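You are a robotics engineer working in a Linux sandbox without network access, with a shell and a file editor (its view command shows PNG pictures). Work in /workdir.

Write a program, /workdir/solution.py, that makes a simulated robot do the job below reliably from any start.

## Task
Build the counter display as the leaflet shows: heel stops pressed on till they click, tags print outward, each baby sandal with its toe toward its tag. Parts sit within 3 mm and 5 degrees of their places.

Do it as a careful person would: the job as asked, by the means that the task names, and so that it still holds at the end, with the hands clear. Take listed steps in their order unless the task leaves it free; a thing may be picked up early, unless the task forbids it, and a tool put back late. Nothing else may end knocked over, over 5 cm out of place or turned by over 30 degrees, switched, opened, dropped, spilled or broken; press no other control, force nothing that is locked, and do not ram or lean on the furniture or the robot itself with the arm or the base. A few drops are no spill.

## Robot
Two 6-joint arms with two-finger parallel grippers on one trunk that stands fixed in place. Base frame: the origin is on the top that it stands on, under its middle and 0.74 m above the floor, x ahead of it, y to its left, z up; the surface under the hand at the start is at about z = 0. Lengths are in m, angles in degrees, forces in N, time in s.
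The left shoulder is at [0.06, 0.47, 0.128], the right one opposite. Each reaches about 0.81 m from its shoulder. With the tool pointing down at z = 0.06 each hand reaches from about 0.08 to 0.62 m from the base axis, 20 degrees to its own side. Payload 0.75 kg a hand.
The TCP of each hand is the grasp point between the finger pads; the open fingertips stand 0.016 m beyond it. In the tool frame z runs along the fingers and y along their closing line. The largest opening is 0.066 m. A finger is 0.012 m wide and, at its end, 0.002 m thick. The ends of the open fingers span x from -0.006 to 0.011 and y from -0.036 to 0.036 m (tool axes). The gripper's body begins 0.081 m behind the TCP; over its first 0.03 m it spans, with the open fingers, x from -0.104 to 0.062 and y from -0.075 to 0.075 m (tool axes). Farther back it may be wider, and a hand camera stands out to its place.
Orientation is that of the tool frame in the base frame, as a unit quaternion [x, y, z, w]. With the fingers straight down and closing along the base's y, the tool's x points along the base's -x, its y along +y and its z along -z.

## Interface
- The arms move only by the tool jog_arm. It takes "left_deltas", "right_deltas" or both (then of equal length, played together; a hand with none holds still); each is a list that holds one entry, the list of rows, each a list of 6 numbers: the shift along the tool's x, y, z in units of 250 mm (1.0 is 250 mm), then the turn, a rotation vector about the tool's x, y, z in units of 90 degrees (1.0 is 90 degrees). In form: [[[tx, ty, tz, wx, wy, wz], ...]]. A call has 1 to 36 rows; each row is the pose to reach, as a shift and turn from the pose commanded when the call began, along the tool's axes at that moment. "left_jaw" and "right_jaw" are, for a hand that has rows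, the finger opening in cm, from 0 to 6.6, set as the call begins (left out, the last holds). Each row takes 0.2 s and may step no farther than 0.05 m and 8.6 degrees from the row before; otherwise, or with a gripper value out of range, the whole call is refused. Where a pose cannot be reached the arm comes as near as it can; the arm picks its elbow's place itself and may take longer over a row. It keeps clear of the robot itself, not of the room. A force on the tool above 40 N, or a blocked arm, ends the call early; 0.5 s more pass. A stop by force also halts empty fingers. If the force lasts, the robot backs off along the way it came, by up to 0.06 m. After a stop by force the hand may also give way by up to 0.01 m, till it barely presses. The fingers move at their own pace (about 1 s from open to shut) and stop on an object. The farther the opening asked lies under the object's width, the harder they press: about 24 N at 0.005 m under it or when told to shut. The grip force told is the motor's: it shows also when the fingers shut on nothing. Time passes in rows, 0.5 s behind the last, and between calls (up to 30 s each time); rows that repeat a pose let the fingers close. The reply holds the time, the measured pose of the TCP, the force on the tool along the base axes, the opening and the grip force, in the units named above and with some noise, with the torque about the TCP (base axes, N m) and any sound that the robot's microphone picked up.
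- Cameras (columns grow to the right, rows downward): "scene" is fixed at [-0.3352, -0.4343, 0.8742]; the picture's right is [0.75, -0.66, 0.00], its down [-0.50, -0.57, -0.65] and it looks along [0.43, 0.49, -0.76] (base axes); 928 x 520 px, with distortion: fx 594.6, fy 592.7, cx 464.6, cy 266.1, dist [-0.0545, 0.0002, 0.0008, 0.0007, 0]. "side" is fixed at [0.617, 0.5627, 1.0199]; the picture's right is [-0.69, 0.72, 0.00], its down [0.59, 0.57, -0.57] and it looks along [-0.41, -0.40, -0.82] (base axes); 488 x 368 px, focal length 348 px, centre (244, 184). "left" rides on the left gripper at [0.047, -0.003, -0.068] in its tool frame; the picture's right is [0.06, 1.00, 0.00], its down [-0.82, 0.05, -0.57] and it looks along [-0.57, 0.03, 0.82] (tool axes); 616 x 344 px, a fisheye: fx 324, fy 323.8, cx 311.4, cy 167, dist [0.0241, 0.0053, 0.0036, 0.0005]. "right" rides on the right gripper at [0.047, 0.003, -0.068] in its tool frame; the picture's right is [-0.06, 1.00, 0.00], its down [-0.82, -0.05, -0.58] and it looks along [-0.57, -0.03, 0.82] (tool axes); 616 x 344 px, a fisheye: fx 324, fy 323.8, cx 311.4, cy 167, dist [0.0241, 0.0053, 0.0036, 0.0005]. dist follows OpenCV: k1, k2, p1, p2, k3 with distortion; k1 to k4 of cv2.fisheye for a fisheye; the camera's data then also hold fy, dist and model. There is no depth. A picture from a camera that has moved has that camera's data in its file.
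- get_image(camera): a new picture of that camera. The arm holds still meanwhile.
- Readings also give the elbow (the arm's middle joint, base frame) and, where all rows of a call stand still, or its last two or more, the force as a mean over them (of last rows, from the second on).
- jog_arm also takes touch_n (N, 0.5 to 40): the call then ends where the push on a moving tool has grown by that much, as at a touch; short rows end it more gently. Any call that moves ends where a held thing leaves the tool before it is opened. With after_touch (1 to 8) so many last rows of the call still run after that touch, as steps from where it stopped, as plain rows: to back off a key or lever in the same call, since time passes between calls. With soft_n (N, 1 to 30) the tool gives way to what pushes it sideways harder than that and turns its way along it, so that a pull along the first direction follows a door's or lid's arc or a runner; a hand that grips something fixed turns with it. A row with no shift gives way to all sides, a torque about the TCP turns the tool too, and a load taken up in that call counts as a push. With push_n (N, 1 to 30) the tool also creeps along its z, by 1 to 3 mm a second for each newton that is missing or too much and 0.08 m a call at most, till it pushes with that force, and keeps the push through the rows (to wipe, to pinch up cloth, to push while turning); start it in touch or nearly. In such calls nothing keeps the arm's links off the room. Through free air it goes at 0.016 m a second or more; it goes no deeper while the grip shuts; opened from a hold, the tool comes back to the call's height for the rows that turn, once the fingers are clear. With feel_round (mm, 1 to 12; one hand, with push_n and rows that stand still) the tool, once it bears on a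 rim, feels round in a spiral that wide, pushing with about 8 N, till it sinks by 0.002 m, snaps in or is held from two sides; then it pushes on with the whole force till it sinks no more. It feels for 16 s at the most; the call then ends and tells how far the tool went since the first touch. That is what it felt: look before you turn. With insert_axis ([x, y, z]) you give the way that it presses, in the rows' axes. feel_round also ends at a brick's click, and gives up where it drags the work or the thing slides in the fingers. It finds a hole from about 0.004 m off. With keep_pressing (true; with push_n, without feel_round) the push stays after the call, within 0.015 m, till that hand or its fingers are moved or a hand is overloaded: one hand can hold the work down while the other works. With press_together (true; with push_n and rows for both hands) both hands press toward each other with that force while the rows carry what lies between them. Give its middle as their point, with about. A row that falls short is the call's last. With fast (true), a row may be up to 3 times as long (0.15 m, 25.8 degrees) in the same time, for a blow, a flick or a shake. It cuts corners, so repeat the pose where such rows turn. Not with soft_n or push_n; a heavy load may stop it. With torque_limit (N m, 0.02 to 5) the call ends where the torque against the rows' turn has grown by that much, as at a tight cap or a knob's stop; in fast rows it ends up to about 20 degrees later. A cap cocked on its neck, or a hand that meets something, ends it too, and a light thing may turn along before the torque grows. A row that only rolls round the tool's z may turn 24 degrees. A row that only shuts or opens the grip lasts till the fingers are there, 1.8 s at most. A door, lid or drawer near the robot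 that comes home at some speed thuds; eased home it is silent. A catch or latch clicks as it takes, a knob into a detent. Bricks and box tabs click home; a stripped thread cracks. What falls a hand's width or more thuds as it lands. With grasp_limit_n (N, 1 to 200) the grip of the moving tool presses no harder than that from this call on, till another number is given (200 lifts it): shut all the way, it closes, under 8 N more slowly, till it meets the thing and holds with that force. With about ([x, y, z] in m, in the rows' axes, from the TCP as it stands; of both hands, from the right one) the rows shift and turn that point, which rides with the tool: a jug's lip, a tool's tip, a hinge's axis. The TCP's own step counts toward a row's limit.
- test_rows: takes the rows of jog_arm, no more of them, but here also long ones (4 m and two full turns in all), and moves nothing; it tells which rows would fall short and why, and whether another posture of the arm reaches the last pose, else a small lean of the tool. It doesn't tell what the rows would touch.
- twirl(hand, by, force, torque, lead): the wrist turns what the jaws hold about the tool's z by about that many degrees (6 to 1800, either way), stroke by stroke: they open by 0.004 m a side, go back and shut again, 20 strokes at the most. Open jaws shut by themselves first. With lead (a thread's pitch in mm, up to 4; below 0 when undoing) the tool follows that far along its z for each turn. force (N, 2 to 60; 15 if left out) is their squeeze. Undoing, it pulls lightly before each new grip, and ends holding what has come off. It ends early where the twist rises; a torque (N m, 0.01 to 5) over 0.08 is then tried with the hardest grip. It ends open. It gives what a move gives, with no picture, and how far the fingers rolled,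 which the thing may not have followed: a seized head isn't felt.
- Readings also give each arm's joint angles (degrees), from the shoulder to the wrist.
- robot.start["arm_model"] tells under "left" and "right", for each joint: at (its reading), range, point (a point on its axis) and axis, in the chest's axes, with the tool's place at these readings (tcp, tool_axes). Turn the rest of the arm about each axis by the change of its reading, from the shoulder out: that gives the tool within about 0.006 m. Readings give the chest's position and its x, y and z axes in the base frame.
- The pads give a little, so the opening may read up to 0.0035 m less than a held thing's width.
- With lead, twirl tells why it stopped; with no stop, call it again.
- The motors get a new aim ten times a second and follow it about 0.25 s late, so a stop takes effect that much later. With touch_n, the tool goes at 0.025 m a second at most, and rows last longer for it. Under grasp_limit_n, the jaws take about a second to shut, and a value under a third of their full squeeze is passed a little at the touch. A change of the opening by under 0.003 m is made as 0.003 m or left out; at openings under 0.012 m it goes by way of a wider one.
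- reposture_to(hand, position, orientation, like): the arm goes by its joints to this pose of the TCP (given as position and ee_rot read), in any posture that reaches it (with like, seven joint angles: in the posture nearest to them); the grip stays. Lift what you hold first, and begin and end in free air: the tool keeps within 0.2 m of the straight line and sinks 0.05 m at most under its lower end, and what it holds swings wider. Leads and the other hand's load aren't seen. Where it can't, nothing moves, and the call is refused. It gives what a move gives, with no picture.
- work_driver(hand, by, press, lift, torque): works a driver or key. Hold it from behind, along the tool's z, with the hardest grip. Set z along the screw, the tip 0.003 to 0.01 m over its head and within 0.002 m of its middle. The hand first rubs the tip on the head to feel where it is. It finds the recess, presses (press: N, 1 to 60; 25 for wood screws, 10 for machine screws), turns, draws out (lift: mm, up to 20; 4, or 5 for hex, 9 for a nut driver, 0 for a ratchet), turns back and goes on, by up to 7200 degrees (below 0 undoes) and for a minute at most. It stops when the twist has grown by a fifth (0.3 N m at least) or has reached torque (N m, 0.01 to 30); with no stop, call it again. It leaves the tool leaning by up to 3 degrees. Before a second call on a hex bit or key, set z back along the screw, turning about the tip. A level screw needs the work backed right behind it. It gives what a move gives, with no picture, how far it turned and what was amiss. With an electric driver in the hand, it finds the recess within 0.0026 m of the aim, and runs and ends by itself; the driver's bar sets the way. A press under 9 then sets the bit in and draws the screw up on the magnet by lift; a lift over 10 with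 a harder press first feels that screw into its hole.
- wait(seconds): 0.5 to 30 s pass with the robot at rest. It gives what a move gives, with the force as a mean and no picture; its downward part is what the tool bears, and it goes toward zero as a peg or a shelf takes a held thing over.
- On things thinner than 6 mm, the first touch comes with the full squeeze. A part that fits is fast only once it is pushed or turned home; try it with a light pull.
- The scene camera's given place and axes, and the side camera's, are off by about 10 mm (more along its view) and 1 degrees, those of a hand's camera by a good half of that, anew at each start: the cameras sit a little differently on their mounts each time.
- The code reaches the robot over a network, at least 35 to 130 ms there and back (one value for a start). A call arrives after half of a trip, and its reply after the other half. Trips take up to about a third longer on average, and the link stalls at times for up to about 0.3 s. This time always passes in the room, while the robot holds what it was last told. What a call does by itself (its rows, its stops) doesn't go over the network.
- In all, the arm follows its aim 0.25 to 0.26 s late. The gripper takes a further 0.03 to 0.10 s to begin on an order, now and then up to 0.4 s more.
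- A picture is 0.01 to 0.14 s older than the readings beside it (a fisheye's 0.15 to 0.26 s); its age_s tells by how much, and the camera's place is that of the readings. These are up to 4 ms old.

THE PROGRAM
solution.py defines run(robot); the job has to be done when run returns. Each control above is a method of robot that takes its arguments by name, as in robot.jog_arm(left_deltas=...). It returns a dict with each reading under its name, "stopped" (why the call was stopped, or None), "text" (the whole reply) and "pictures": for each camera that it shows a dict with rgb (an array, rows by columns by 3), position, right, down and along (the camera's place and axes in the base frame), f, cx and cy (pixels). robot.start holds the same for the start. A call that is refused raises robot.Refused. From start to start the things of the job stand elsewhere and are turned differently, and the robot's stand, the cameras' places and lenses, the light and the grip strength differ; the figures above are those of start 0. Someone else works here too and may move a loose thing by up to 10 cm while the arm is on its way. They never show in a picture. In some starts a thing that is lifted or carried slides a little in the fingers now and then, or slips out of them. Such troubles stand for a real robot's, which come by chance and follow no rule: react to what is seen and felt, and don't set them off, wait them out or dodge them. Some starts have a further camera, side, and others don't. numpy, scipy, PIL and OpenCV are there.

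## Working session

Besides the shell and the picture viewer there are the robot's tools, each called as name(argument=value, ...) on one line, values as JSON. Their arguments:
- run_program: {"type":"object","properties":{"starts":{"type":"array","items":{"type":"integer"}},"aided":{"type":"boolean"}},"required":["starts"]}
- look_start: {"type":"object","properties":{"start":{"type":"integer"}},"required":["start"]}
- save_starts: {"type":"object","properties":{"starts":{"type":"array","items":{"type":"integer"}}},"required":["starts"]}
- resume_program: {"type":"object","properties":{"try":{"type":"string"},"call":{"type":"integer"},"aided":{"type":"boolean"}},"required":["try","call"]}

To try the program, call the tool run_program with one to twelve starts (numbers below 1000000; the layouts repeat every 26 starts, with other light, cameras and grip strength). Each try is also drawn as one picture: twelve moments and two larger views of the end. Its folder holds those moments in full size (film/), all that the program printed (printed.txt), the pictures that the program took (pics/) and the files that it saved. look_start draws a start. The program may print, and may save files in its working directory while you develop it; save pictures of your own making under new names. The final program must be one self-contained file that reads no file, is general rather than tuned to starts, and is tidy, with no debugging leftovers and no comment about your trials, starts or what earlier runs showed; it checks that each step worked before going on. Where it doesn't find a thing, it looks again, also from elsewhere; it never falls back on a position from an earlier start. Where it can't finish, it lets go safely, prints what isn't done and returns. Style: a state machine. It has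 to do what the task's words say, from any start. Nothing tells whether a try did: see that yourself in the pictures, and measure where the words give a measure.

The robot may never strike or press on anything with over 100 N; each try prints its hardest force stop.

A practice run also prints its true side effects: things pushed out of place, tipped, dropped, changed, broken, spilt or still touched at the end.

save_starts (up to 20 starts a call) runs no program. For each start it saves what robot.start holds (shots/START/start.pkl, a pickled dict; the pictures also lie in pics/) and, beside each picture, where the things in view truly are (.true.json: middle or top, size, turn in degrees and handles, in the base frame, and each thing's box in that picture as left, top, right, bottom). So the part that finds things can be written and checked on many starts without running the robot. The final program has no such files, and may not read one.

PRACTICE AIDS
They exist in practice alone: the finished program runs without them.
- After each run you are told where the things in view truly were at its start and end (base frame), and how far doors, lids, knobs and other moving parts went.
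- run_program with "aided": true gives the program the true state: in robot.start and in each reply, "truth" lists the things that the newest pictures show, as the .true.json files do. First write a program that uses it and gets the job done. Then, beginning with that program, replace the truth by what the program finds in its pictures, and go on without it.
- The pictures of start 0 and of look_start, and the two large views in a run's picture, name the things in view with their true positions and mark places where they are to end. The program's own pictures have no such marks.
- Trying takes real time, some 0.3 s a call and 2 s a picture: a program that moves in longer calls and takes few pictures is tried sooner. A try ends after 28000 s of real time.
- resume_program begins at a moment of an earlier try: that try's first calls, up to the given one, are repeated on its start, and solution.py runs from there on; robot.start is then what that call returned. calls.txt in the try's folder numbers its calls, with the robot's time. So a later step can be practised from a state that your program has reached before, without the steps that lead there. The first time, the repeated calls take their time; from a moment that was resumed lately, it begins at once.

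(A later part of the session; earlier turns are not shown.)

```bash
cd /workdir; cat src/i_*.py src/j_*.py
```

```text
# ---------------------------------------------------------------- finding the parts

LEVELS = (0.007, 0.016, 0.028)
PAINTS = ("wood", "red", "green", "blue", "black")
ROUGHLY_ON_TABLE = spread([8 * MM, 8 * MM, 0.7 * MM], np.array([0.1, 0.1, 10]) * DEG)


class Thing:
    """A part and where it is believed to be. Its seat is its place in the display, once it is there."""

    def __init__(self, kind, T):
        self.kind, self.T, self.seat, self.evidence, self.failed_grips = kind, T, None, 0.0, []

    def solids(self):
        return placed(self.T, self.kind.solids)

    def middle(self):
        return apply(self.T, self.kind.solids[0].T[:3, 3]) if self.kind.family != "sandal" else apply(self.T, Z * 0.02)

    def weigh_mark(self, view, occluders):
        """Adds what a view tells about the part's front and back; tells whether that turned it round."""
        if self.kind.has_mark:
            self.evidence += self.kind.mark(view, self.T, occluders)
        turned = self.evidence < 0
        if turned:
            self.T, self.evidence = self.T @ pose(turn=rot_z(np.pi)), -self.evidence
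        return turned


def space_of(things, more=()):
    return Space([solid for thing in things for solid in thing.solids()] + list(more))


def body_points(kind):
    """Points well inside a part's solids that show its main paint."""
    corners = np.array(list(itertools.product((-0.5, 0.5), (-0.5, 0.5), (-0.7, -0.25, 0.25, 0.7))))
    if kind.family == "sandal":
        return np.vstack([((a + b) / 2)[4:-4] for a, b in kind.ribbons[:-3]])
    return apply(kind.solids[0].T, corners * kind.solids[0].half)


def paint_share(kind, T, views, occluders):
    """How much of a part at this pose shows its paint, and how much of it is in view."""
    points, painted, seen = apply(T, body_points(kind)), 0.0, 0
    for view in views:
        uv = view.project(points)
        clear = view.is_clear(uv) & ~(occluders + view.robot_shape).hides(view.eye, points)
        painted, seen = painted + view.sample(view.feature(kind.paint), uv)[clear].sum(), seen + clear.sum()
    return painted / max(seen, 1), seen / len(points)


def best_views(views, place, occluders, count):
    """The views that show a place nearest and least hidden."""
    points, ranks = place + 0.02 * np.array([X, -X, Y, -Y, Z]), []
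    for view in views:
        clear = view.is_clear(view.project(points))
        if clear.any():
            clear &= ~(occluders + view.robot_shape).hides(view.eye, points)
        ranks.append(clear.mean() ** 2 / norm(place - view.eye))
    return [views[k] for k in np.argsort(ranks)[::-1][:count] if ranks[k] > 0.3]


class PaintMaps:
    """For each paint and level over the table, the share of the views that see this paint there."""

    def __init__(self, views, hiding):
        self.maps = np.zeros((len(LEVELS),) + GRID.shape[:2] + (len(PAINTS),), np.float32)
        self.weight = np.zeros((len(LEVELS),) + GRID.shape[:2], np.float32)
        for view in views:
            depth = view.depth_image(hiding + view.robot_shape, 2 * MM)
            distance = norm(GRID - view.eye)
            worth = (view.eye[2] > 0.3 * distance) / np.maximum(distance, 0.2) ** 2
            paints = np.dstack([view.feature(paint) for paint in PAINTS])
            for k, z in enumerate(LEVELS):
                image, clear = from_above(view, paints, z, depth)
                self.maps[k] += image * (clear * worth)[..., None]
                self.weight[k] += clear * worth
        self.maps /= self.weight[..., None] + 1e-6
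        self.weight = (self.weight > 0).astype(np.float32)

    def guesses(self, kind, rest, count):
        """The poses at which a part in this rest fits the maps best."""
        size = int(max(norm(apply(rest @ s.T, s.half * [1, 1, k])[:2]) for s in kind.solids for k in (1, -1)) / CELL) + 6
        cells = np.stack(np.meshgrid(*[np.arange(-size, size + 1) * CELL] * 2, [0.0], indexing="ij"), -1).reshape(-1, 3)
        upright = rest[2, 2] > 0.9
        yaws = [0.0] if kind.is_round and upright else np.arange(0, 180 if kind.has_mark and upright else 360, 10) * DEG
        scores = []
        for yaw in yaws:
            space = Space(placed(pose(turn=rot_z(yaw)) @ rest, kind.solids))
            terms = {1: [0, 0], -1: [0, 0]}
            for k, z in enumerate(LEVELS):
                distances = space.distances(cells + Z * z)
                for paint in set(kind.paints()):
                    inside = ramp(distances[np.array(kind.paints()) == paint].min(0), 1.5 * MM, -1.5 * MM)
                    ring = ramp(abs(distances.min(0) - 0.009), 0.006, 0.003)
                    for sign, kernel in ((1, inside), (-1, ring)) if inside.sum() > 2 else ():
                        kernel = kernel.reshape(2 * size + 1, -1).astype(np.float32)
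                        terms[sign][0] += cv2.filter2D(self.maps[k, ..., PAINTS.index(paint)], -1, kernel)
                        terms[sign][1] += 0.8 * cv2.filter2D(self.weight[k], -1, kernel) + 0.2 * kernel.sum()
            scores.append(sum(sign * total / area for sign, (total, area) in terms.items()))
        best, turn = np.max(scores, 0), np.argmax(scores, 0)
        peaks = np.argwhere((best >= cv2.dilate(best, np.ones((5, 5)))) & (best > 0.12))
        peaks = sorted(map(tuple, peaks), key=lambda at: -best[at])[:count]
        return [pose(GRID[at], rot_z(yaws[turn[at]])) @ rest for at in peaks]


def merit(kind, fit):
    return (fit.matched - kind.least_support * fit.expected) / (fit.expected + 15)


def find_parts(views, wanted, known, fixed, fallen=False):
    """Seeks parts of the wanted kinds (a list with repeats) among the known things and fixed solids."""
    found, wanted = [], list(wanted)
    maps = PaintMaps(views, space_of(known, fixed))
    for family in ("shelf", "sandal", "post", "tag", "stop"):
        occluders, options = space_of(known + found, fixed), []
        for kind in dict.fromkeys(kind for kind in wanted if kind.family == family):
            count = 16 if family == "post" else 3 + 2 * wanted.count(kind)
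            for T in (T for rest in kind.rests[:None if fallen else 1] for T in maps.guesses(kind, rest, count)):
                for start in [T] + [T @ pose(turn=rot_z(np.pi))] * (family == "sandal"):
                    thing = Thing(kind, start)
                    near = best_views(views, thing.middle(), occluders, 5)
                    if near and occluders.gap(apply(start, body_points(kind))) > -2 * MM and paint_share(kind, start, near, occluders)[0] > kind.least_paint / 2:
                        thing.T = fit_outline(near, kind.outline, start, ROUGHLY_ON_TABLE, (8, 5, 3, 2), occluders).T
                        options.append((thing, near))
        while options:
            occluders, rated = space_of(known + found, fixed), []
            for thing, near in options:
                if thing.kind in wanted and occluders.gap(apply(thing.T, body_points(thing.kind))) > 0:
                    fit = fit_outline(near, thing.kind.outline, thing.T, ROUGHLY_ON_TABLE, (2,), occluders)
                    thing.T, painted = fit.T, paint_share(thing.kind, fit.T, near, occluders)[0]
                    rated.append((merit(thing.kind, fit) * (painted > thing.kind.least_paint), thing, near))
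            rated.sort(key=lambda entry: -entry[0])
            if not rated or rated[0][0] <= 0:
                break
            _, thing, near = rated[0]
            found.append(thing)
            wanted.remove(thing.kind)
            options = [entry[1:] for entry in rated[1:]]
    for thing in found:
        occluders = space_of([other for other in known + found if other is not thing], fixed)
        for view in views:
            thing.weigh_mark(view, occluders + view.robot_shape)
    return found


# ---------------------------------------------------------------- planning grips and moves

PAD_MIDDLE = 0.0025
HOVER = 0.025
RELAY_COST = 5.0
TURNS = np.array([pose(turn=rot_z(angle * DEG)) for angle in range(0, 360, 15)])
TIP_SKIN = FINGER_SKIN[FINGER_SKIN[:, 2] > -0.01] * [1, 0, 1]

# A grip is the tool's pose in the part's frame. A berth is where an arm holds a part with it at the start
# or end of a move, with the opening that the fingers have room for and how far they go straight up.
# A brace is the other hand's pose while it holds the seat down, and the outside of its arm there.
Grip = namedtuple("Grip", "T width cost")
Berth = namedtuple("Berth", "arm grip part opening rise brace cost")
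Brace = namedtuple("Brace", "arm T points cost")
Move = namedtuple("Move", "thing pick place seat cost")


class Seat:
    """A place in the display, given on the plate or on the part in another seat."""

    def __init__(self, kind, column, place, base=None):
        self.kind, self.column, self.place, self.base, self.thing = kind, column, pose(place), base, None
        self.name = f"{kind.name} in the {('left', 'middle', 'right')[column]} column"

    def pose(self, plate):
        return (plate if self.base is None else self.base.pose(plate)) @ self.place


def leaflet_steps():
    """The seats, step by step as the leaflet has them."""
    posts = [Seat(POSTS[c], c, (x, y, PLATE_TOP)) for c, y in enumerate(COLUMNS) for x in PEG_ROWS]
    shelves = [Seat(SHELF, c, (np.mean(PEG_ROWS), y, PLATE_TOP + POSTS[c].length)) for c, y in enumerate(COLUMNS)]
    stops = [Seat(STOP, c, (SHELF.pin, 0, SHELF.thickness), shelf) for c, shelf in enumerate(shelves)]
    tags = [Seat(TAGS[c], c, (SLOT_ROW, y, PLATE_TOP - Tag.engage)) for c, y in enumerate(COLUMNS)]
    sandals = [Seat(SANDALS[c], c, (-0.008, 0, SHELF.thickness), shelf) for c, shelf in enumerate(shelves)]
    return [posts, shelves, stops, tags, sandals]


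def is_upright(T):
    return T[2, 2] > 0.9


def part_skin(kind, step=0.012):
    return np.vstack([skin(solid, step) for solid in kind.solids])


def lowest_tip(T):
    """The point of the closed fingertips that touches a level surface first, in the tool frame."""
    slope = np.clip(-T[2, 0] / 0.05, -1, 1)
    return np.array([0.003 + 0.005 * slope, -0.002 * np.sign(T[2, 1]), FINGERTIP])


def tip_on(point, T):
    """The tool, turned as at T, with its closed fingertips on a point."""
    return shifted(T, point - apply(T, lowest_tip(T)))


def grips(kind, T):
    """The grips that suit a part lying at this pose, with the fingertips clear of what it rests on."""
    ground, result = apply(T, part_skin(kind))[:, 2].min(), []
    flips = (0,) if kind.is_round else (0, np.pi)
    rolls = (0, np.pi) if kind.is_round and not is_upright(T) else (0,)
    for pinch, flip, roll in itertools.product(kind.pinches, flips, rolls):
        for tilt in pinch.tilts:
            G = pose(pinch.point, rot_z(pinch.turn + roll) @ rot_y(tilt * DEG) @ DOWN @ rot_z(flip)) @ pose((-PAD_MIDDLE, 0, -pinch.depth))
            W = T @ G
            if W[2, 2] < -0.45 and abs(W[2, 1]) < 0.2:
                back = max(0, (kind.floor - apply(G, TIP_SKIN)[:, 2].min()) / -G[2, 2], (ground + 1.5 * MM - apply(W, TIP_SKIN)[:, 2].min()) / -W[2, 2])
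                if pinch.depth + back < 0.02:
                    result.append(Grip(G @ pose(-Z * back), pinch.width, pinch.cost + (tilt / 35) ** 2))
    return result


class Planner:
    """Plans how one part gets to a seat: at once, or by way of a free spot on the table."""

    def __init__(self, arms, thing, others, fixed, plate, ahead=()):
        """fixed maps each arm to the solids that it must keep clear of, apart from the parts and the plate.
        ahead are the parts as they will stand in the display by the time that this one is needed."""
        self.arms, self.thing, self.kind, self.fixed, self.plate = arms, thing, thing.kind, fixed, plate
        self.present, self.others = others, others + list(ahead)
        self.grips = [grip._replace(cost=grip.cost + 3 * sum(np.allclose(grip.T, T, atol=0.002) for T in thing.failed_grips))
                      for grip in grips(self.kind, thing.T)]
        self.skin = part_skin(self.kind)
        self.braces = cache(self.find_braces)

    def spaces(self, arm, T):
        """What the fingers and what the rest of the arm must avoid, by a part at this pose."""
        under = apply(T, self.skin)
        under = under[under[:, 2] < under[:, 2].min() + 2 * MM]
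        groups = [other.solids() for other in (self.present if T is self.thing.T else self.others)] + [placed(self.plate, PLATE_SOLIDS)]
        beside_it = [solids for solids in groups if under[0, 2] < 0.005 or Space(solids).gap(under) > 2 * MM]
        return Space(sum(beside_it, self.fixed[arm])), Space(sum(groups, self.fixed[arm] + [TABLE]))

    def rise(self, grip, T, picking):
        if not picking:
            return self.kind.engage + HOVER
        return apply(T, self.skin)[:, 2].max() - apply(T @ grip.T, FINGER_SKIN)[:, 2].min() + HOVER

    def strains(self, arm, grip, poses, rise):
        tools = poses @ grip.T
        return np.maximum(arm.strain(tools), arm.strain(shifted(tools, Z * (rise + 0.012))))

    def find_braces(self, arm, seat):
        """The ways, best first, in which this arm's closed fingertips can bear on the front of a seat's shelf."""
        point = apply(seat.base.pose(self.plate), (-0.036, 0, SHELF.thickness))
        tilts, tools = zip(*[(tilt, tip_on(point, pose(turn=rot_z(bearing * DEG) @ rot_y(tilt * DEG) @ DOWN @ rot_z(roll * DEG))))
                             for tilt in range(15, 61, 15) for bearing in range(0, 360, 20) for roll in range(0, 360, 45)])
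        tools = np.array(tools)
        costs = np.maximum(arm.strain(tools), arm.strain(shifted(tools, Z * (HOVER + 0.012)))) + (np.array(tilts) / 45) ** 2
        space = space_of(self.others, self.fixed[arm] + placed(self.plate, PLATE_SOLIDS) + [TABLE])
        router, found = Router(arm, space, 0.0), []
        for k in np.argsort(costs)[:np.isfinite(costs).sum()]:
            q, above = arm.solve(tools[k]), arm.solve(shifted(tools[k], Z * HOVER))
            room = router.body_gap(q, 0.03)
            if room > 0.008 and router.gap(above) > 0.016 and space.gap(apply(tools[k], fingers_skin(0.0)) + Z * 0.006) > 0.003:
                points = np.vstack([router.outside(q), router.outside(above)])
                found.append(Brace(arm, tools[k], points, costs[k] + 4 * ramp(room, 0.025, 0.0) ** 2))
        return sorted(found, key=lambda brace: brace.cost)

    def brace_beside(self, arm, tools, seat):
        """The best brace by the other arm that leaves room for this one at these poses, or None."""
        own, best = Space(sum((link_solids(arm.frames(arm.solve(tool))) for tool in tools), [])), None
        for brace in self.braces(self.arms[arm is self.arms[0]], seat):
            if best is not None and brace.cost >= best.cost:
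                break
            gap = own.gap(brace.points, 0.05)
            cost = brace.cost + 4 * ramp(gap, 0.05, 0.015) ** 2
            if gap > 0.02 and (best is None or cost < best.cost):
                best = brace._replace(cost=cost)
        return best

    def berth(self, arm, grip, poses, picking, spaces, seat=None):
        """The best of these poses of the part for the grip, or None."""
        rise, best = self.rise(grip, poses[0], picking), None
        strains = self.strains(arm, grip, poses, rise)
        for k in np.argsort(strains):
            if strains[k] >= (np.inf if best is None else best.cost):
                break
            tools = [shifted(poses[k] @ grip.T, Z * height) for height in (0, rise / 2, rise)]
            body, brace = Router(arm, spaces[1], 0.0), None
            room = min(body.body_gap(arm.solve(tool), 0.03) for tool in tools)
            if room > 0.005 and seat is not None and seat.kind is STOP:
                brace = self.brace_beside(arm, tools[::2], seat)
                room *= brace is not None
            for slack in (0.007, 0.004, 0.0022) if room > 0.005 else ():
                opening = min(FULL_OPENING, grip.width + 2 * slack)
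                gap = spaces[0].gap(np.vstack([apply(tool, fingers_skin(opening)) for tool in tools]), 0.012)
                cost = strains[k] + 4 * ramp(room, 0.025, 0.0) ** 2 + 5 * ramp(gap, 0.01, 0.0) ** 3 + 4 * ramp(slack, 0.007, 0.001) ** 2
                cost += 0.0 if brace is None else brace.cost / 2 + grip.cost
                if gap > 0.5 * MM and (best is None or cost < best.cost):
                    best = Berth(arm, grip, poses[k], opening, rise, brace, cost)
        return best

    def turned(self, T):
        return T @ TURNS if self.kind.is_round and is_upright(T) else T[None]

    def berths(self, grips, seat=None):
        """For every arm and grip, a bound on the cost and a function that gives the berth: at a seat, or where the part lies."""
        T, picking, table = self.thing.T if seat is None else seat.pose(self.plate), seat is None, {}
        poses = self.turned(T)
        for arm in self.arms:
            spaces = self.spaces(arm, T)
            for k, grip in enumerate(grips):
                bound = self.strains(arm, grip, poses, self.rise(grip, T, picking)).min()
                if bound < np.inf:
                    table[arm, k] = bound + grip.cost / 2, cache(partial(self.berth, arm, grip, poses, picking, spaces, seat))
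        return table

    def direct(self, seat, limit=np.inf):
        picks, places, best = self.berths(self.grips), self.berths(self.grips, seat), None
        for key in sorted((key for key in picks if key in places), key=lambda key: picks[key][0] + places[key][0]):
            if picks[key][0] + places[key][0] >= limit:
                break
            pick = picks[key][1]()
            place = pick and places[key][1]()
            if place and pick.cost + place.cost + pick.grip.cost < limit:
                limit = pick.cost + place.cost + pick.grip.cost
                best = Move(self.thing, pick, place, seat, limit)
        return best

    def best_berths(self, count, seat=None):
        found = []
        for bound, berth in sorted(self.berths(self.grips if seat is None else grips(self.kind, pose()), seat).values(), key=lambda entry: entry[0]):
            if len(found) >= count and bound > found[count - 1].cost + found[count - 1].grip.cost / 2:
                break
            found = sorted(filter(None, found + [berth()]), key=lambda b: b.cost + b.grip.cost / 2)
        return found[:count]

    def spots(self):
        """Upright poses of the part on the free table, and a cost for their nearness to other things."""
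        space = space_of(self.others, self.fixed[self.arms[0]] + placed(self.plate, PLATE_SOLIDS))
        cells = GRID[::3, ::3].reshape(-1, 3)
        cells = cells[(cells[:, 0] > 0.04) & (cells[:, 0] < 0.6) & (abs(cells[:, 1]) < 0.55)]
        free = np.minimum(space.distances(cells + Z * 0.008).min(0), space.distances(cells + Z * 0.07).min(0))
        lookup = cKDTree(cells)
        poses = np.array([pose(cell) for cell in cells[free > 0.03]])
        if not self.kind.is_round:
            poses = (poses[:, None] @ TURNS).reshape(-1, 4, 4)
        foot = np.unique(np.round(part_skin(self.kind, 0.03) * [1, 1, 0], 3), axis=0)
        apart, nearest = lookup.query(foot @ poses[:, :3, :3].transpose(0, 2, 1) + poses[:, None, :3, 3])
        room = (free[nearest] - apart).min(1)
        return poses[room > 0.012], 3 * ramp(room[room > 0.012], 0.04, 0.005) ** 2

    def relay(self, seat, limit=np.inf, picks=None):
        """A move to a spot from which the part can then be brought to the seat."""
        picks = picks or self.best_berths(5)
        places = self.best_berths(4, seat) if picks else []
        if not places:
            return None
        spots, crowding = self.spots()
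        turns = TURNS[::2] if self.kind.is_round else TURNS[:1]

        def bounds(berth, picking):
            strains = self.strains(berth.arm, berth.grip, spots[:, None] @ turns, self.rise(berth.grip, pose(), picking))
            return strains.min(1) + berth.cost + berth.grip.cost / 2
        downs, ups = np.array([bounds(b, False) for b in picks]), np.array([bounds(b, True) for b in places])
        totals = downs[:, None] + ups[None] + crowding + RELAY_COST
        best, tries = None, 0
        while totals.min() < limit and tries < (150 if best is None else 25):
            i, j, k = np.unravel_index(np.argmin(totals), totals.shape)
            pick, place, tries = picks[i], places[j], tries + 1
            totals[i, j, (norm(spots[:, :3, 3] - spots[k, :3, 3]) < 0.02) & (spots[:, :3, 0] @ spots[k, :3, 0] > 0.9)] = np.inf
            totals[:, :, k] += 0.3
            down = self.berth(pick.arm, pick.grip, self.turned(spots[k]), False, self.spaces(pick.arm, spots[k]))
            up = down and self.berth(place.arm, place.grip, self.turned(spots[k]), True, self.spaces(place.arm, spots[k]))
            cost = up and sum(b.cost + b.grip.cost / 4 for b in (pick, down, up, place)) + crowding[k] + RELAY_COST
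            if up and cost < limit:
                best, limit = Move(self.thing, pick, down, None, cost), cost
        return best

    def onward(self, held, seat, aside):
        """A move for the part as it now lies in the fingers: to the seat if that suits, or else onto the table."""
        T = seat.pose(self.plate)
        if not aside and apply(held.grip.T, TIP_SKIN)[:, 2].min() > self.kind.floor - 2.5 * MM:
            place = self.berth(held.arm, held.grip, self.turned(T), False, self.spaces(held.arm, T), seat)
            if place is not None:
                return Move(self.thing, held, place, seat, place.cost)
        return self.relay(seat, picks=[held])
```

```bash
cd /workdir; cat src/z_job.py; cat build.py; cat dev/recorder.py; cat lib.py; cat t4.py
```

```text
# ---------------------------------------------------------------- the job

SEEN_BEFORE = spread([4 * MM, 4 * MM, 1.2 * MM], np.array([0.25, 0.25, 4]) * DEG)
IN_DISPLAY = spread([1.5 * MM, 1.5 * MM, 1.2 * MM], np.array([0.15, 0.15, 0.4]) * DEG)


def in_frame(kind, T):
    """The outline of a part that has this pose in some frame, as an outline of that frame."""
    def outline(eye):
        return [e._replace(points=apply(T, e.points), along=e.along @ T[:3, :3].T, outward=e.outward @ T[:3, :3].T)
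                for e in kind.outline(apply(inverse(T), eye))]
    return outline


class Job:
    """The state machine: each state is a method that returns the next one."""

    def __init__(self, robot):
        self.arms = [Arm(robot, name) for name in ("left", "right")]
        self.calibration, self.room, self.steps = Calibration(self.arms), Room(), leaflet_steps()
        self.seats = sum(self.steps, [])
        self.things, self.missing, self.views = [], [seat.kind for seat in self.seats], []
        self.move = self.hold = self.goal = None
        self.parked = set()

    @property
    def plate(self):
        return self.calibration.plate

    def other(self, arm):
        return self.arms[arm is self.arms[0]]

    def parking(self, arm):
        return arm.joints(perch(arm, 12 * DEG, 0.28, 0.28))

    def furniture(self):
        return TRUNK + self.room.solids()

    def space(self, arm, without=None):
        """Everything that an arm could run into."""
        other = self.other(arm)
        return space_of([thing for thing in self.things if thing is not without],
                        self.furniture() + link_solids(other.frames(other.q)) + [TABLE]
                        + ([] if self.plate is None else placed(self.plate, PLATE_SOLIDS)))

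    def occluders(self, view, *without):
        return space_of([thing for thing in self.things if thing not in without], view.robot_shape + self.room.leaflet_solids())

    def look(self, arm):
        view, other = arm.look(), self.other(arm)
        view.robot_shape = TRUNK + link_solids(other.frames(other.q)) + link_solids(arm.frames(arm.q))[:2]
        note_view(view)  # dev
        return view

    def high_router(self, arm):
        """Routes that stay above any part, seen or not."""
        return Router(arm, self.space(arm) + [PARTS_ZONE], arm.opening)

    def go_high(self, arm, q):
        """Takes an empty hand to these joint angles over the top of everything; tells whether there was a way."""
        router, path = self.high_router(arm), []
        if router.gap(arm.q) < 0.01:
            ways = Router(arm, self.space(arm), arm.opening).ways_out(arm.q)
            path = min(ways, key=lambda way: (-min(router.gap(way[-1]), 0.025), len(way)))[1:]
        rest = router.route(path[-1] if path else arm.q, q)
        if rest is not None:
            self.parked.discard(arm)
            arm.follow(path + rest, FULL_OPENING if not path else None)
        return rest is not None

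    def park(self, arm):
        if arm not in self.parked and not self.go_high(arm, self.parking(arm)):
            raise Trouble(f"the {arm.name} arm finds no way to its parking place")
        self.parked.add(arm)

    # ------------------------------------------------------------ states: getting to know the table

    def calibrate(self):
        for arm in self.arms:
            self.park(self.other(arm))
            for bearing, radius, z, tilt in ((62, 0.36, 0.3, 0), (64, 0.48, 0.28, -10), (45, 0.36, 0.3, 0), (75, 0.4, 0.3, 0)):
                q = arm.joints(perch(arm, bearing * DEG, radius, z, tilt * DEG))
                if q is not None and self.go_high(arm, q) and self.sight_plate(arm):
                    break
            else:
                raise Trouble("the plate is not in sight")
            for q in in_order(arm.aim, self.calibration.best_viewpoints(self.views[-1], self.high_router(arm), 6)):
                if self.go_high(arm, q):
                    self.sight_plate(arm)
            for view in self.views:
                view.refresh()
                if view.arm is arm:
                    self.room.add(view)
            self.room.find_leaflet(self.plate)
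            self.scan(arm, 10)
        return self.take_stock

    def sight_plate(self, arm):
        view = self.look(arm)
        self.views.append(view)
        if sum(s.arm is arm and not s.of_plate for s in self.calibration.sightings) < 3:
            self.calibration.see_fingers(view)
        return self.calibration.see_plate(view, Space(view.robot_shape))

    def scan(self, arm, most):
        """Looks over the stretches of table that the views so far show too poorly."""
        last = next(view for view in reversed(self.views) if view.arm is arm)
        options = lookouts(last)
        for _ in range(most):
            spots, worth = self.room.wanted(self.plate)
            worth = worth * np.where(spots[:, 1] * arm.chain.side < 0.1, 1.0, 0.2)
            router, hiding = self.high_router(arm), Space(TRUNK + self.room.leaflet_solids())
            gains = [(worth @ shown(last, q, spots, hiding)) / (1 + 0.15 * abs(q - arm.q).max()) for q in options]
            k = next((k for k in np.argsort(gains)[::-1] if gains[k] > 12 and router.gap(options[k]) > 0.025), None)
            if k is None:
                break
            if self.go_high(arm, options.pop(k)):
                self.views.append(self.look(arm))
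                self.calibration.see_plate(self.views[-1], Space(self.views[-1].robot_shape))
                self.room.add(self.views[-1])
                self.room.find_leaflet(self.plate)

    def take_stock(self):
        for view in self.views:
            view.refresh()
        fixed = TRUNK + self.room.leaflet_solids() + placed(self.plate, PLATE_SOLIDS[:1])
        for thing in find_parts(self.views, self.missing, self.things, fixed):
            self.things.append(thing)
            self.missing.remove(thing.kind)
        note("stock", "missing", [k.name for k in self.missing], "plate", show(self.plate), len(self.views))  # dev
        return self.choose

    # ------------------------------------------------------------ states: moving one part

    def planner(self, thing):
        fixed = {arm: self.furniture() + link_solids(self.other(arm).frames(self.parking(self.other(arm)))) for arm in self.arms}
        return Planner(self.arms, thing, [other for other in self.things if other is not thing], fixed, self.plate)

    def choose(self):
        checkpoint(self)  # dev
        step = next((step for step in self.steps if any(seat.thing is None for seat in step)), None)
        if step is None:
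            return self.finish
        self.move = None
        for seat in (seat for seat in step if seat.thing is None):
            planners = [self.planner(thing) for thing in self.things if thing.kind is seat.kind and thing.seat is None]
            for plan in (Planner.direct, Planner.relay):
                for planner in planners if plan is Planner.direct or self.move is None or self.move.cost > RELAY_COST + 2 else ():
                    self.move = plan(planner, seat, np.inf if self.move is None else self.move.cost) or self.move
            if self.move is not None:
                note_move(self.move, seat)  # dev
                return self.approach
        raise Trouble("no part of this step can be gripped")

    def confirm(self, thing, view):
        """Corrects a part's pose by a close view; tells whether the part is there."""
        occluders = self.occluders(view, thing) + placed(self.plate, PLATE_SOLIDS[:1])
        fits = [fit_outline([view], thing.kind.outline, thing.T, SEEN_BEFORE, reaches, occluders) for reaches in ((16, 8, 4, 2, 2), (6, 3, 2, 2))]
        fit = max(fits, key=lambda fit: fit.matched)
        note_fit("confirm", view, thing.kind.outline, fit, thing.T)  # dev
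        there = merit(thing.kind, fit) > 0 and paint_share(thing.kind, fit.T, [view], occluders)[0] > thing.kind.least_paint / 2
        if there:
            thing.T = fit.T
        return there

    def approach(self):
        thing, pick = self.move.thing, self.move.pick
        arm, was = pick.arm, thing.T
        self.park(self.other(arm))
        self.parked.discard(arm)
        path = Router(arm, self.space(arm), max(arm.opening, pick.opening)).route(arm.q, arm.joints(shifted(pick.part @ pick.grip.T, Z * pick.rise)))
        if path is None:
            raise Trouble(f"there is no way to the {thing.kind.name}")
        arm.follow(path, pick.opening)
        view = self.look(arm)
        if not self.confirm(thing, view):
            raise Trouble(f"the {thing.kind.name} is gone")
        if thing.weigh_mark(view, self.occluders(view, thing)):
            return self.choose
        self.move = self.move._replace(pick=pick._replace(part=thing.T @ inverse(was) @ pick.part))
        return self.grasp

    def grasp(self):
        thing, pick = self.move.thing, self.move.pick
        arm, T = pick.arm, pick.part @ pick.grip.T
        for height in (pick.rise - HOVER + 0.012, pick.rise - HOVER + 0.003, 0.006, 0.0):
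            if not arm.glide(shifted(T, Z * height)):
                raise Trouble(f"the hand met something on its way down to the {thing.kind.name}")
            note("  down %.0f" % (height / MM), difference(arm.tool(), shifted(T, Z * height))[:3] / MM)  # dev
        arm.set_jaw(0)
        note("  grip", arm.opening, arm.reply[arm.name + "_finger_force"], difference(arm.tool(), T)[:3] / MM)  # dev
        if abs(arm.opening - pick.grip.width) > 0.007:
            raise Trouble(f"the fingers missed the {thing.kind.name}")
        ideal = inverse(pick.grip.T)
        self.hold = nudged(ideal, difference(inverse(arm.tool()) @ pick.part, ideal) * [1, 0, 1, 0, 1, 0])
        if not arm.glide(shifted(T, Z * pick.rise)):
            raise Trouble(f"the {thing.kind.name} did not come up")
        return self.carry

    def see_hold(self, view):
        """Measures how the part lies in the fingers."""
        thing = self.move.thing
        prior = spread([3 * MM, 0.7 * MM, 3 * MM], np.array([0.7, 4, 0.7]) * DEG, view.tool[:3, :3])
        outline = in_frame(thing.kind, self.hold)
        fits = [fit_outline([view], outline, view.tool, prior, reaches) for reaches in ((24, 12, 6, 3, 2, 2), (8, 4, 2, 2))]
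        fit = max(fits, key=lambda fit: fit.matched)
        note_fit("hold", view, outline, fit, view.tool, True)  # dev
        self.hold = inverse(view.tool) @ fit.T @ self.hold
        thing.T = view.tool @ self.hold

    def see_seat(self, view):
        """Where the seat is, as this view shows it."""
        seat = self.move.seat
        base = None if seat.base is None else seat.base.thing
        outline, T = (plate_outline, self.plate) if base is None else (base.kind.outline, base.T)
        fit = fit_outline([view], outline, T, IN_DISPLAY, (8, 4, 2, 2), self.occluders(view, base))
        note_fit("seat", view, outline, fit, T)  # dev
        return (fit.T if fit.matched > 15 and support(fit) > 0.5 else T) @ seat.place

    def carry(self):
        thing, place = self.move.thing, self.move.place
        arm = place.arm
        self.see_hold(self.look(arm))
        router = Router(arm, self.space(arm, thing), arm.opening, apply(self.hold, part_skin(thing.kind)))
        q = arm.joints(shifted(place.part @ inverse(self.hold), Z * place.rise))
        path = None if q is None else router.route(arm.q, q)
        if path is None:
            raise Trouble(f"there is no way to carry the {thing.kind.name}")
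        arm.follow(path, stride=0.03)
        view = self.look(arm)
        self.see_hold(view)
        self.goal = place.part
        if self.move.seat is not None:
            self.goal = self.see_seat(view) @ inverse(self.move.seat.pose(self.plate)) @ place.part
        return self.set_down

    def set_down(self):
        thing, arm, seat = self.move.thing, self.move.place.arm, self.move.seat
        engage = thing.kind.engage if seat is not None else 0.0
        T = self.goal @ inverse(self.hold)

        def off(height=0.0):
            return difference(arm.tool() @ self.hold, shifted(self.goal, Z * height)) / np.repeat([MM, DEG], 3)
        for height in (0.014, 0.007, 0.002):
            arm.glide(shifted(T, Z * (engage + height)))
            note("  down %.0f" % (height / MM), off(engage + height), arm.reply[arm.name + "_force"])  # dev
        sag = arm.sag()
        for height in ([engage - 0.005, -0.002, -0.005] if engage else [-0.002]) + [-0.010, -0.015] * (thing.kind is STOP and seat is not None):
            arm.glide(shifted(T, Z * height), sag, 0.004)
            note("  in %.0f" % (height / MM), off(), arm.reply[arm.name + "_force"], arm.reply["stopped"], heard(arm.reply))  # dev
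        arm.glide(shifted(arm.tool(), Z * 0.0), sag)
        note("  relax", off(), arm.reply[arm.name + "_force"])  # dev
        thing.T = self.goal
        arm.set_jaw(self.move.place.opening)
        self.hold = None
        arm.glide(shifted(T, Z * self.planner(thing).rise(self.move.place.grip, self.goal, True)), sag)
        view = self.look(arm)
        self.confirm(thing, view)
        if seat is not None:
            thing.seat, seat.thing = seat, thing
        return self.choose

    # ------------------------------------------------------------ states: the end

    def finish(self):
        for arm in self.arms:
            self.park(arm)
        return None


def run(robot):
    job = Job(robot)
    state = job.calibrate
    state = job.choose if RESUME else state  # dev
    while state is not None:
        state = state()
"""build.py dev [K=V | file.py ...] | final"""
import glob,sys,re,base64,zlib
mode=sys.argv[1] if len(sys.argv)>1 else 'dev'
s=''.join(open(f).read() for f in sorted(glob.glob('/workdir/src/[a-z]_*.py')))
if mode=='final': s=''.join(l for l in s.splitlines(True) if not l.rstrip().endswith('# dev'))
else: s+='\n\n'+open('/workdir/dev/recorder.py').read()+'\n'+'\n'.join(open(a).read() if a.endswith('.py') else a for a in sys.argv[2:])
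open('/workdir/solution.py','w').write(s.rstrip('\n')+'\n')
compile(s,'solution.py','exec');print(len(s.splitlines()),'lines')
import pickle, traceback, time as _time, os, re, copy
np.set_printoptions(precision=1, suppress=True, linewidth=200)
RESUME=None;STOP_AFTER=None;VERBOSE=False
def show(T): return '(%.1f %.1f %.1f | %s)'%(*(T[:3,3]*1e3),' '.join('%.1f'%a for a in Rotation.from_matrix(T[:3,:3]).as_euler('xyz',True)))
class Recorder:
    def __init__(s, robot):
        s.robot=robot; s.Refused=robot.Refused; s.start=robot.start; s.log=[('start',{},s.slim(robot.start))]; s.extra={'views':[],'shapes':[],'fits':[]}; s.t=0; s.notes=open('notes.txt','w'); s.count=0; s.base=0
    def slim(s, r):
        r=dict(r); r['pictures']={k:{a:b for a,b in p.items() if a!='rgb'} for k,p in r.get('pictures',{}).items()}; return r
    def __getattr__(s, name):
        f=getattr(s.robot,name)
        def call(**k):
            r=f(**k); s.log.append((name,k,s.slim(r))); s.t=r.get('t',s.t)
            if r.get('stopped') or heard(r): note('  !',name,r.get('stopped'),heard(r))
            return r
        return call
    def save(s): pickle.dump((s.log,s.extra),open('log.pkl','wb'))
def heard(r): return ' '.join(l for l in r.get('text','').splitlines() if re.search('sound|heard|click|thud',l))
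def note(*a): print('%d t%.0f'%(len(REC.log)-1+REC.base,REC.t),*a,file=REC.notes,flush=True)
def note_view(v):
    v.index=len(REC.extra['views']);REC.extra['views'].append((len(REC.log)-1,v.arm.name,v.q,''));REC.extra['shapes'].append([tuple(s) for s in v.robot_shape])
def note_fit(label,view,outline,fit,T0,local=False):
    d=difference(fit.T,T0)
    if local: d=np.r_[d[:3]@T0[:3,:3],d[3:]@T0[:3,:3]]
    note('  %s v%d %.0f/%.0f'%(label,view.index,fit.matched,fit.expected),d/np.repeat([MM,DEG],3))
    REC.extra['fits'].append((label,view.index,view.project(apply(fit.T,np.vstack([e.points for e in outline(apply(inverse(fit.T),view.eye))])))))
def note_move(m,seat):
    tl=lambda b:round(np.degrees(np.arccos(min(1,-(b.part@b.grip.T)[2,2]))))
    note('MOVE',m.thing.kind.name,show(m.thing.T),'->',seat.name if m.seat else 'relay '+show(m.place.part),m.pick.arm.name,'tilt',tl(m.pick),tl(m.place),'open %.0f'%(m.pick.opening*1e3),'cost %.1f %.1f'%(m.pick.cost,m.place.cost))
KINDS={k.name:k for k in POSTS+[SHELF,STOP]+TAGS+SANDALS}
class Pk(pickle.Pickler):
    def persistent_id(s,o):
        if isinstance(o,Kind): return o.name
        if o is REC: return 'REC'
        if isinstance(o,type) and o.__name__ in globals() and globals()[o.__name__] is o and o.__module__==Job.__module__: return 'class '+o.__name__
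class Un(pickle.Unpickler):
    def persistent_load(s,k): return REC if k=='REC' else globals()[k[6:]] if k.startswith('class ') else KINDS[k]
def checkpoint(job):
    os.makedirs('cp',exist_ok=True);keep=job.views;last={v.arm:v for v in keep}
    for v in last.values(): v.features={}
    job.views=list(last.values())
    try: Pk(open('cp/%d.pkl'%(len(REC.log)-1+REC.base),'wb')).dump(job)
    finally: job.views=keep
    REC.extra.update(plate=job.plate,faults={a.name:a.fault for a in job.arms},leaflet=job.room.leaflet,things=[(t.kind.name,t.T) for t in job.things])
    if STOP_AFTER is not None and sum(s.thing is not None for s in job.seats)>=STOP_AFTER: raise KeyboardInterrupt
_init=Job.__init__
def _restore(job,robot):
    if RESUME is None: return _init(job,robot)
    old=Un(open('/workdir/runs/%s/cp/%d.pkl'%RESUME,'rb')).load();REC.base=RESUME[1]
    job.__dict__.update(old.__dict__)
Job.__init__=_restore
_run=run
def run(robot):
    global REC
    REC=Recorder(robot)
    try: _run(REC)
    except KeyboardInterrupt: pass
    except Exception: traceback.print_exc(file=__import__('sys').stdout);note(traceback.format_exc())
    note('END cpu %.0f'%_time.process_time());REC.save()
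import glob,pickle,json,sys,time
for _f in sorted(glob.glob('/workdir/src/[a-y]_*.py')): exec(compile(open(_f).read(),_f,'exec'))
from mont import mont
np.set_printoptions(precision=2,suppress=True,linewidth=200)
class Fake:
    def __init__(s,start): s.start=start
def start(s): return pickle.load(open(f'/workdir/shots/{s}/start.pkl','rb'))
def draw(view,outline,T,img=None,col=(255,0,0),scale=2):
    if img is None: img=cv2.resize(view.rgb.astype(np.uint8),None,fx=scale,fy=scale,interpolation=cv2.INTER_CUBIC)
    for e in outline(apply(inverse(T),view.eye)):
        for u in (view.project(apply(T,e.points))+.5)*scale-.5: cv2.circle(img,tuple(int(round(x*16)) for x in u),16,col,-1,cv2.LINE_AA,4)
    return img
def sheet(imgs,out,cols):
    from PIL import Image
    h=max(i.shape[0] for i in imgs);w=max(i.shape[1] for i in imgs);rows=-(-len(imgs)//cols)
    S=np.zeros((rows*h,cols*w,3),np.uint8)
    for k,i in enumerate(imgs):
        if i.ndim==2: i=np.dstack([i]*3)
        S[k//cols*h:k//cols*h+i.shape[0],k%cols*w:k%cols*w+i.shape[1]]=np.clip(i,0,255)
    Image.fromarray(S).save(out)
def view_of(arm,picture):
    U,_,V=np.linalg.svd(np.c_[picture["right"],picture["down"],picture["along"]])
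    return View(picture,arm,arm.chain.solve(pose(picture["position"],U@V)@inverse(arm.nominal_mount)))
def show(T): return '(%.1f %.1f %.1f | %s)'%(*(T[:3,3]*1e3),' '.join('%.2f'%a for a in Rotation.from_matrix(T[:3,:3]).as_euler('xyz',True)))
def truth(s): return json.load(open(f'/workdir/shots/{s%26}/pics/000_scene.true.json'))['things']
from PIL import Image
import os
def load(run):
    run=run if run.startswith('runs') else 'runs/'+run
    log,extra=pickle.load(open(run+'/log.pkl','rb'))
    for n in('left','right'):
        if n in log[0][2]['pictures'] and os.path.exists(f'{run}/pics/000_{n}.png'): log[0][2]['pictures'][n]['rgb']=np.array(Image.open(f'{run}/pics/000_{n}.png').convert('RGB'))
    return log,extra,run
def picture(log,run,i,name):
    p=dict(log[i][2]['pictures'][name]);fs=sorted((f for f in glob.glob(run+'/pics/*.png') if '/000_' not in f),key=lambda f:int(os.path.basename(f).split('_')[0]));k=sum(l[0]=='get_image' for l in log[:i]);k+=len(fs)-sum(l[0]=='get_image' for l in log);assert name in fs[k];p['rgb']=np.array(Image.open(fs[k]).convert('RGB'));return p
def survey(run):
    log,extra,run=load(run);arms={n:Arm(Fake(log[0][2]),n) for n in('left','right')}
    for n,a in arms.items(): a.calibrate(extra['faults'][n] if len(extra['faults'][n])==len(FAULT_SIZE) else a.fault)
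    views=[]
    for i,n,q,tag in extra['views']:
        j=max(j for j in range(i) if log[j][0]!='get_image');arms[n].take(log[j][2]);v=View(picture(log,run,i,n),arms[n],arms[n].q);v.tag=tag;v.index=i
        if 'shapes' in extra: v.robot_shape=[Solid(*x) for x in extra['shapes'][len(views)]]
        views.append(v)
    return views,arms,extra
def mosaic(views,z=0.0):
    S=[]
    for v in views:
        im,c=from_above(v,v.rgb,z);d=norm(GRID-v.eye);c=c&(v.eye[2]/d>.5)
        S.append(np.where(c[...,None],im,np.nan))
    import warnings;warnings.simplefilter('ignore')
    return np.nan_to_num(np.nanmedian(S,0))[::-1,::-1]
for _f in glob.glob('/workdir/v/[abc].png'): os.remove(_f)
def fit_shape(views,make,T,p,free,pose_prior,reaches=(6,3,2,2),occluders=None,psig=None,verbose=True):
    """make(p)->outline(eye); p dict; per view small pose slack"""
    p=dict(p);p0=dict(p)
    for reach in reaches:
      for rep in range(2):
        n=6+len(free);H=np.zeros((n,n));g=np.zeros(n);res=[];exp=0
        for v in views:
            eye=apply(inverse(T),v.eye);E=make(p)(eye);P=np.vstack([e.points for e in E])
            occ=occluders(p,T) if callable(occluders) else occluders
            m=v.match(E,T,reach,occ);exp+=m.expected
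            if not len(m.points): continue
            idx=np.argmin(norm(m.points[:,None]-P[None]),1)
            miss,J=m.misses(T);cols=[]
            for k in free:
                q=dict(p);q[k]+=1e-5;P2=np.vstack([e.points for e in make(q)(eye)])
                cols.append(((v.project(apply(T,P2[idx]))-v.project(apply(T,P[idx])))*m.normal).sum(1)/1e-5)
            Jv=J[:,:3];J=np.c_[J,np.array(cols).reshape(len(free),-1).T] if free else J
            s=np.zeros(3)
            for it in range(3):
                r=miss+Jv@s;w=m.weights/(1+(r/(.3*reach+.1))**2)/.36
                A=Jv.T@(Jv*w[:,None])+np.eye(3)/(.4*MM)**2;s=-np.linalg.solve(A,Jv.T@(w*miss))
            C=J.T@(Jv*w[:,None]);H+=J.T@(J*w[:,None])-C@np.linalg.solve(A,C.T);g+=J.T@(w*(miss+Jv@s));res+=list(miss+Jv@s)
        H[:6,:6]+=pose_prior
        for i,k in enumerate(free): sg=(psig or {}).get(k,3*MM);H[6+i,6+i]+=sg**-2;g[6+i]+=(p[k]-p0[k])*sg**-2
        d=-np.linalg.solve(H,g);T=nudged(T,d[:6])
        for i,k in enumerate(free): p[k]+=d[6+i]
    sd=np.sqrt(np.diag(np.linalg.inv(H)))
    if verbose: print(show(T),'n',len(res),'of %.0f'%exp,'med %.2f'%np.median(np.abs(res)),' '.join('%s=%.2f±%.2f'%(k,p[k]*1e3,sd[6+i]*1e3) for i,k in enumerate(free)))
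    return T,p
def crop(view,c,r,scale=4,outline=None,T=None,occ=None):
    u=view.project(np.array(c,float));big=cv2.resize(view.rgb,None,fx=scale,fy=scale,interpolation=cv2.INTER_CUBIC).clip(0,255)
    big=(255*(big/255)**.7).astype(np.uint8)
    if outline is not None:
        for e in outline(apply(inverse(T),view.eye)):
            W=apply(T,e.points)
            if occ is not None and len(W): W=W[~occ.hides(view.eye,W)]
            for w in (view.project(W)+.5)*scale-.5: cv2.circle(big,tuple(int(round(x*16)) for x in w),20,(0,255,255),-1,cv2.LINE_AA,4)
    big=cv2.copyMakeBorder(big,*[r*scale*2]*4,cv2.BORDER_CONSTANT);a=((u+r)*scale).astype(int).clip(0,None)
    return big[a[1]:a[1]+2*r*scale,a[0]:a[0]+2*r*scale]
def true_things(s,things=None):
    """[(kind,T)] from truth; colours by listing order"""
    out=[];n={'article tag':0,'baby sandal':0}
    for t in things or truth(s):
        nm=t['name'];c=np.array(t['centre'])*[1,1,0];T=pose(c,rot_z((t['yaw']+90)*DEG))
        if nm.endswith('post'): k=[p for p in POSTS if p.name==nm][0]
        elif nm=='display shelf': k=SHELF
        elif nm=='heel stop': k=STOP
        elif nm in n: k=(TAGS if 'tag' in nm else SANDALS)[n[nm]];n[nm]+=1
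        else: continue
        out.append((k,T))
    return out
SURVEYS=['009_start0','009_start1']+['010_start%d'%k for k in(2,4,9,12,14,21)]
exec(open('lib.py').read())
KINDS={k.name:k for k in POSTS+[SHELF,STOP]+TAGS+SANDALS}
def tilt(b): return round(np.degrees(np.arccos(-(b.part@b.grip.T)[2,2])))
for run in (SURVEYS if len(sys.argv)<2 else sys.argv[1:]):
    log,extra,_=load(run);arms=[Arm(Fake(log[0][2]),n) for n in('left','right')]
    for a in arms:
        if len(extra['faults'][a.name])==21: a.calibrate(extra['faults'][a.name])
    things=[Thing(KINDS[n],T) for n,T in pickle.load(open(f'runs/{run}/found.pkl','rb'))];P=extra['plate']
    room=Room();room.back,room.left,room.right=P[0,3]+.44,P[1,3]+.73,P[1,3]-.73;room.leaflet=extra.get('leaflet')
    if room.leaflet is None: room.leaflet=P@pose((.328,0,0))
    fixed={a:room.solids()+TRUNK+link_solids(o.frames(o.joints(perch(o,12*DEG,.28,.28)))) for a,o in zip(arms,arms[::-1])}
    out=[];t0=time.time()
    for step in leaflet_steps():
        for seat in step:
            for rep in range(3):
                pl=[Planner(arms,t,[o for o in things if o is not t],fixed,P) for t in things if t.kind is seat.kind and t.seat is None]
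                best=None
                for p in pl: best=p.direct(seat,best.cost if best else np.inf) or best
                if best is None or best.cost>RELAY_COST+2:
                    for p in pl: best=p.relay(seat,best.cost if best else np.inf) or best
                if best is None: out.append('FAIL '+seat.name);t=pl[0].thing;t.T=seat.pose(P);t.seat=seat;seat.thing=t;break
                out.append('%s%s:%s%d(%.0f+%.0f)'%('' if best.seat else '~',seat.kind.family[:2],best.pick.arm.name[0],tilt(best.pick),best.pick.cost,best.place.cost))
                best.thing.T=best.place.part
                if best.seat: best.thing.seat=seat;seat.thing=best.thing;break
    print(run,show(P)[:14],'%.0fs'%(time.time()-t0),' '.join(out))
```

```bash
cd /workdir; time python3 t4.py 2>&1 | tail -30; cat dev/x2.py | head -80
```

```text
009_start0 (301.3 98.4 -0 26s po:l0(0+0) po:l30(1+0) po:l0(0+0) po:l15(0+0) po:l15(0+0) po:l0(0+0) sh:l0(0+0) sh:l0(0+0) sh:l10(0+0) FAIL heel stop in the left column st:r30(0+5) st:r20(0+2) ~ta:r0(0+0) ta:l10(0+0) ~ta:r15(0+0) ta:l20(0+1) FAIL green tag in the right column ~sa:r20(0+0) sa:l10(0+0) ~sa:r10(0+0) sa:l0(0+0) sa:r20(2+0)
009_start1 (258.1 151.9 0 43s po:l0(0+0) po:l15(1+0) po:l0(0+0) po:l15(0+0) po:l0(0+0) po:l0(0+0) sh:l0(0+0) sh:l10(0+0) sh:l0(0+0) FAIL heel stop in the left column ~st:r20(0+0) st:l10(0+1) st:r30(2+3) ~ta:r0(0+2) ta:l20(0+0) ~ta:r0(0+0) ta:l20(0+1) ta:r30(2+1) ~sa:r20(0+2) sa:l0(0+0) sa:l40(1+2) sa:l20(1+0)
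010_start2 (306.5 -102.1  55s po:r0(1+0) po:l0(0+0) po:r0(0+0) po:l15(0+0) po:r60(1+1) po:l45(1+0) sh:l10(0+0) sh:r20(1+0) ~sh:l0(0+0) sh:r10(0+0) st:r10(0+1) st:r10(0+1) st:r20(0+1) ta:r20(0+0) ta:r20(0+1) ~ta:r0(0+0) ta:r30(0+2) sa:r0(0+0) sa:r0(0+0) sa:r0(0+0)
010_start4 (304.7 -3.6 -0 51s po:l0(0+0) po:l0(0+0) po:l15(0+0) po:l0(0+0) po:l30(0+0) po:l15(0+0) sh:l0(0+0) sh:l0(0+0) ~sh:l0(0+0) sh:r10(0+0) st:r30(1+4) st:r10(0+2) st:r10(0+1) ~ta:r15(1+0) ta:r10(0+0) ta:r20(1+0) FAIL green tag in the right column sa:r30(1+2) sa:r10(0+0) sa:r0(0+0)
010_start9 (301.1 -0.3 0. 28s po:l0(0+0) po:r15(0+0) po:l15(0+0) po:l15(0+0) po:l30(0+0) po:l15(0+0) sh:l0(0+0) sh:l0(1+0) ~sh:l30(0+0) sh:r20(0+0) st:r30(0+4) st:r10(0+2) FAIL heel stop in the right column ta:r10(0+0) FAIL blue tag in the middle column ~ta:r0(0+0) ta:r30(0+1) ~sa:r10(0+1) sa:l0(0+0) sa:r10(0+0) sa:r0(0+0)
010_start12 (298.5 -99.7 0 60s po:r15(0+0) po:l15(0+0) po:l30(1+0) po:l15(0+0) po:l60(1+1) po:l45(1+0) sh:l0(0+0) ~sh:l10(0+0) sh:r10(0+0) ~sh:l10(0+0) sh:r10(0+0) st:r10(0+1) st:r10(0+1) st:r10(0+1) ta:r10(0+0) ta:r20(0+1) ta:r30(0+2) sa:r10(0+0) sa:r0(0+0) sa:r10(0+0)
010_start14 (303.3 97.7 -0 26s po:l0(0+0) po:l30(0+0) po:l15(0+0) po:l15(0+0) po:l15(0+0) po:l0(0+0) sh:l0(0+0) sh:l0(0+0) sh:l0(4+0) FAIL heel stop in the left column st:l10(1+1) st:r20(0+2) ~ta:r15(0+1) ta:l10(0+0) ta:r20(0+1) ta:r30(1+1) ~sa:r0(2+1) sa:l10(0+0) ~sa:r10(0+0) sa:l0(0+0) sa:r20(0+0)
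010_start21 (255.9 2.1 -0. 83s po:l15(0+0) po:r15(0+0) po:l0(0+0) po:l0(0+0) po:l30(0+0) po:l15(0+0) sh:l0(0+0) sh:l0(0+0) ~sh:l20(0+1) sh:r0(0+0) st:r20(0+3) st:r10(2+1) st:r10(3+1) ta:r10(0+0) ta:r20(1+1) ta:r30(1+1) sa:r30(0+1) sa:r0(0+0) sa:r20(0+0)
GIVE=np.array([.15,.14,.18,.55,.55,.55])*DEG
def choose(self):
    seat=self.steps[2][1];thing=seat.thing;arm=self.arms[1];S=seat.base.thing.T
    lean=np.arcsin(.021/.068);best=None
    for flip in (0,np.pi):
        for tilt in np.arange(-40,41,5)*DEG:
            R=rot_y(-lean)@rot_x(tilt)@rot_z(np.pi/2)@DOWN@rot_z(flip)
            tips=np.array([(x,y,.016) for x in(-.0018,.008) for y in(.033,-.033)])@R.T
            tips=tips[tips[:,0]>0];low=tips[np.argmin(tips[:,2])] if abs(tilt)>.05 else tips.mean(0)
            T=S@pose(np.array([.075,0,.030])-low,R)
            c=arm.strain(T)+(tilt/.6)**2
            if np.isfinite(c):
                g=Router(arm,self.space(arm),.066).body_gap(arm.solve(T),.03)
                if g>.01 and(best is None or c<best[0]): best=c,T,tilt,flip,g,S[:3,:3]@low
    note(best[0],best[2]/DEG,best[3],best[4]);T=best[1];low=best[5]
    def tell(s): note(s, difference(arm.tool(),T)/np.repeat([MM,DEG],3), arm.reply[arm.name + "_force"],arm.reply[arm.name + "_torque"],arm.opening, arm.reply['stopped'], (arm.aim-arm.q)/DEG)
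    def peek():
        v=View(arm.robot.get_image(camera=arm.name)["pictures"][arm.name], arm, arm.q);note_view(v)
    arm.follow(Router(arm,self.space(arm),.066).route(arm.q,arm.joints(shifted(T,Z*.03))),.066)
    self.confirm(thing,self.look(arm))
    for h in(.018,.01,.005): arm.glide(shifted(T,Z*h));tell('down')
    peek()
    sag=arm.sag();q=arm.joints(T);J=arm.chain.jacobian(q)
    arm.glide(shifted(T,Z*.002),sag);tell('touch');base=arm.aim
    for f in (4,8,12,15,18,21,24,27,30,33):
        F=-Z*f;tau=J.T@np.r_[F,np.cross(low*.64,F)]
        arm.send([base+GIVE*tau]*4);tell('f %d'%f)
        if f in(12,24): peek()
        if 'heard' in arm.reply['text'] or arm.reply['stopped']: break
    peek()
    arm.send([base]*3);tell('relax')
    arm.glide(shifted(T,Z*.03),sag);tell('up')
    v=self.look(arm);self.confirm(thing,v);self.confirm(seat.base.thing,v)
    raise KeyboardInterrupt
Job.choose=choose
real	6m13.508s
user	6m12.609s
sys	0m0.944s
```

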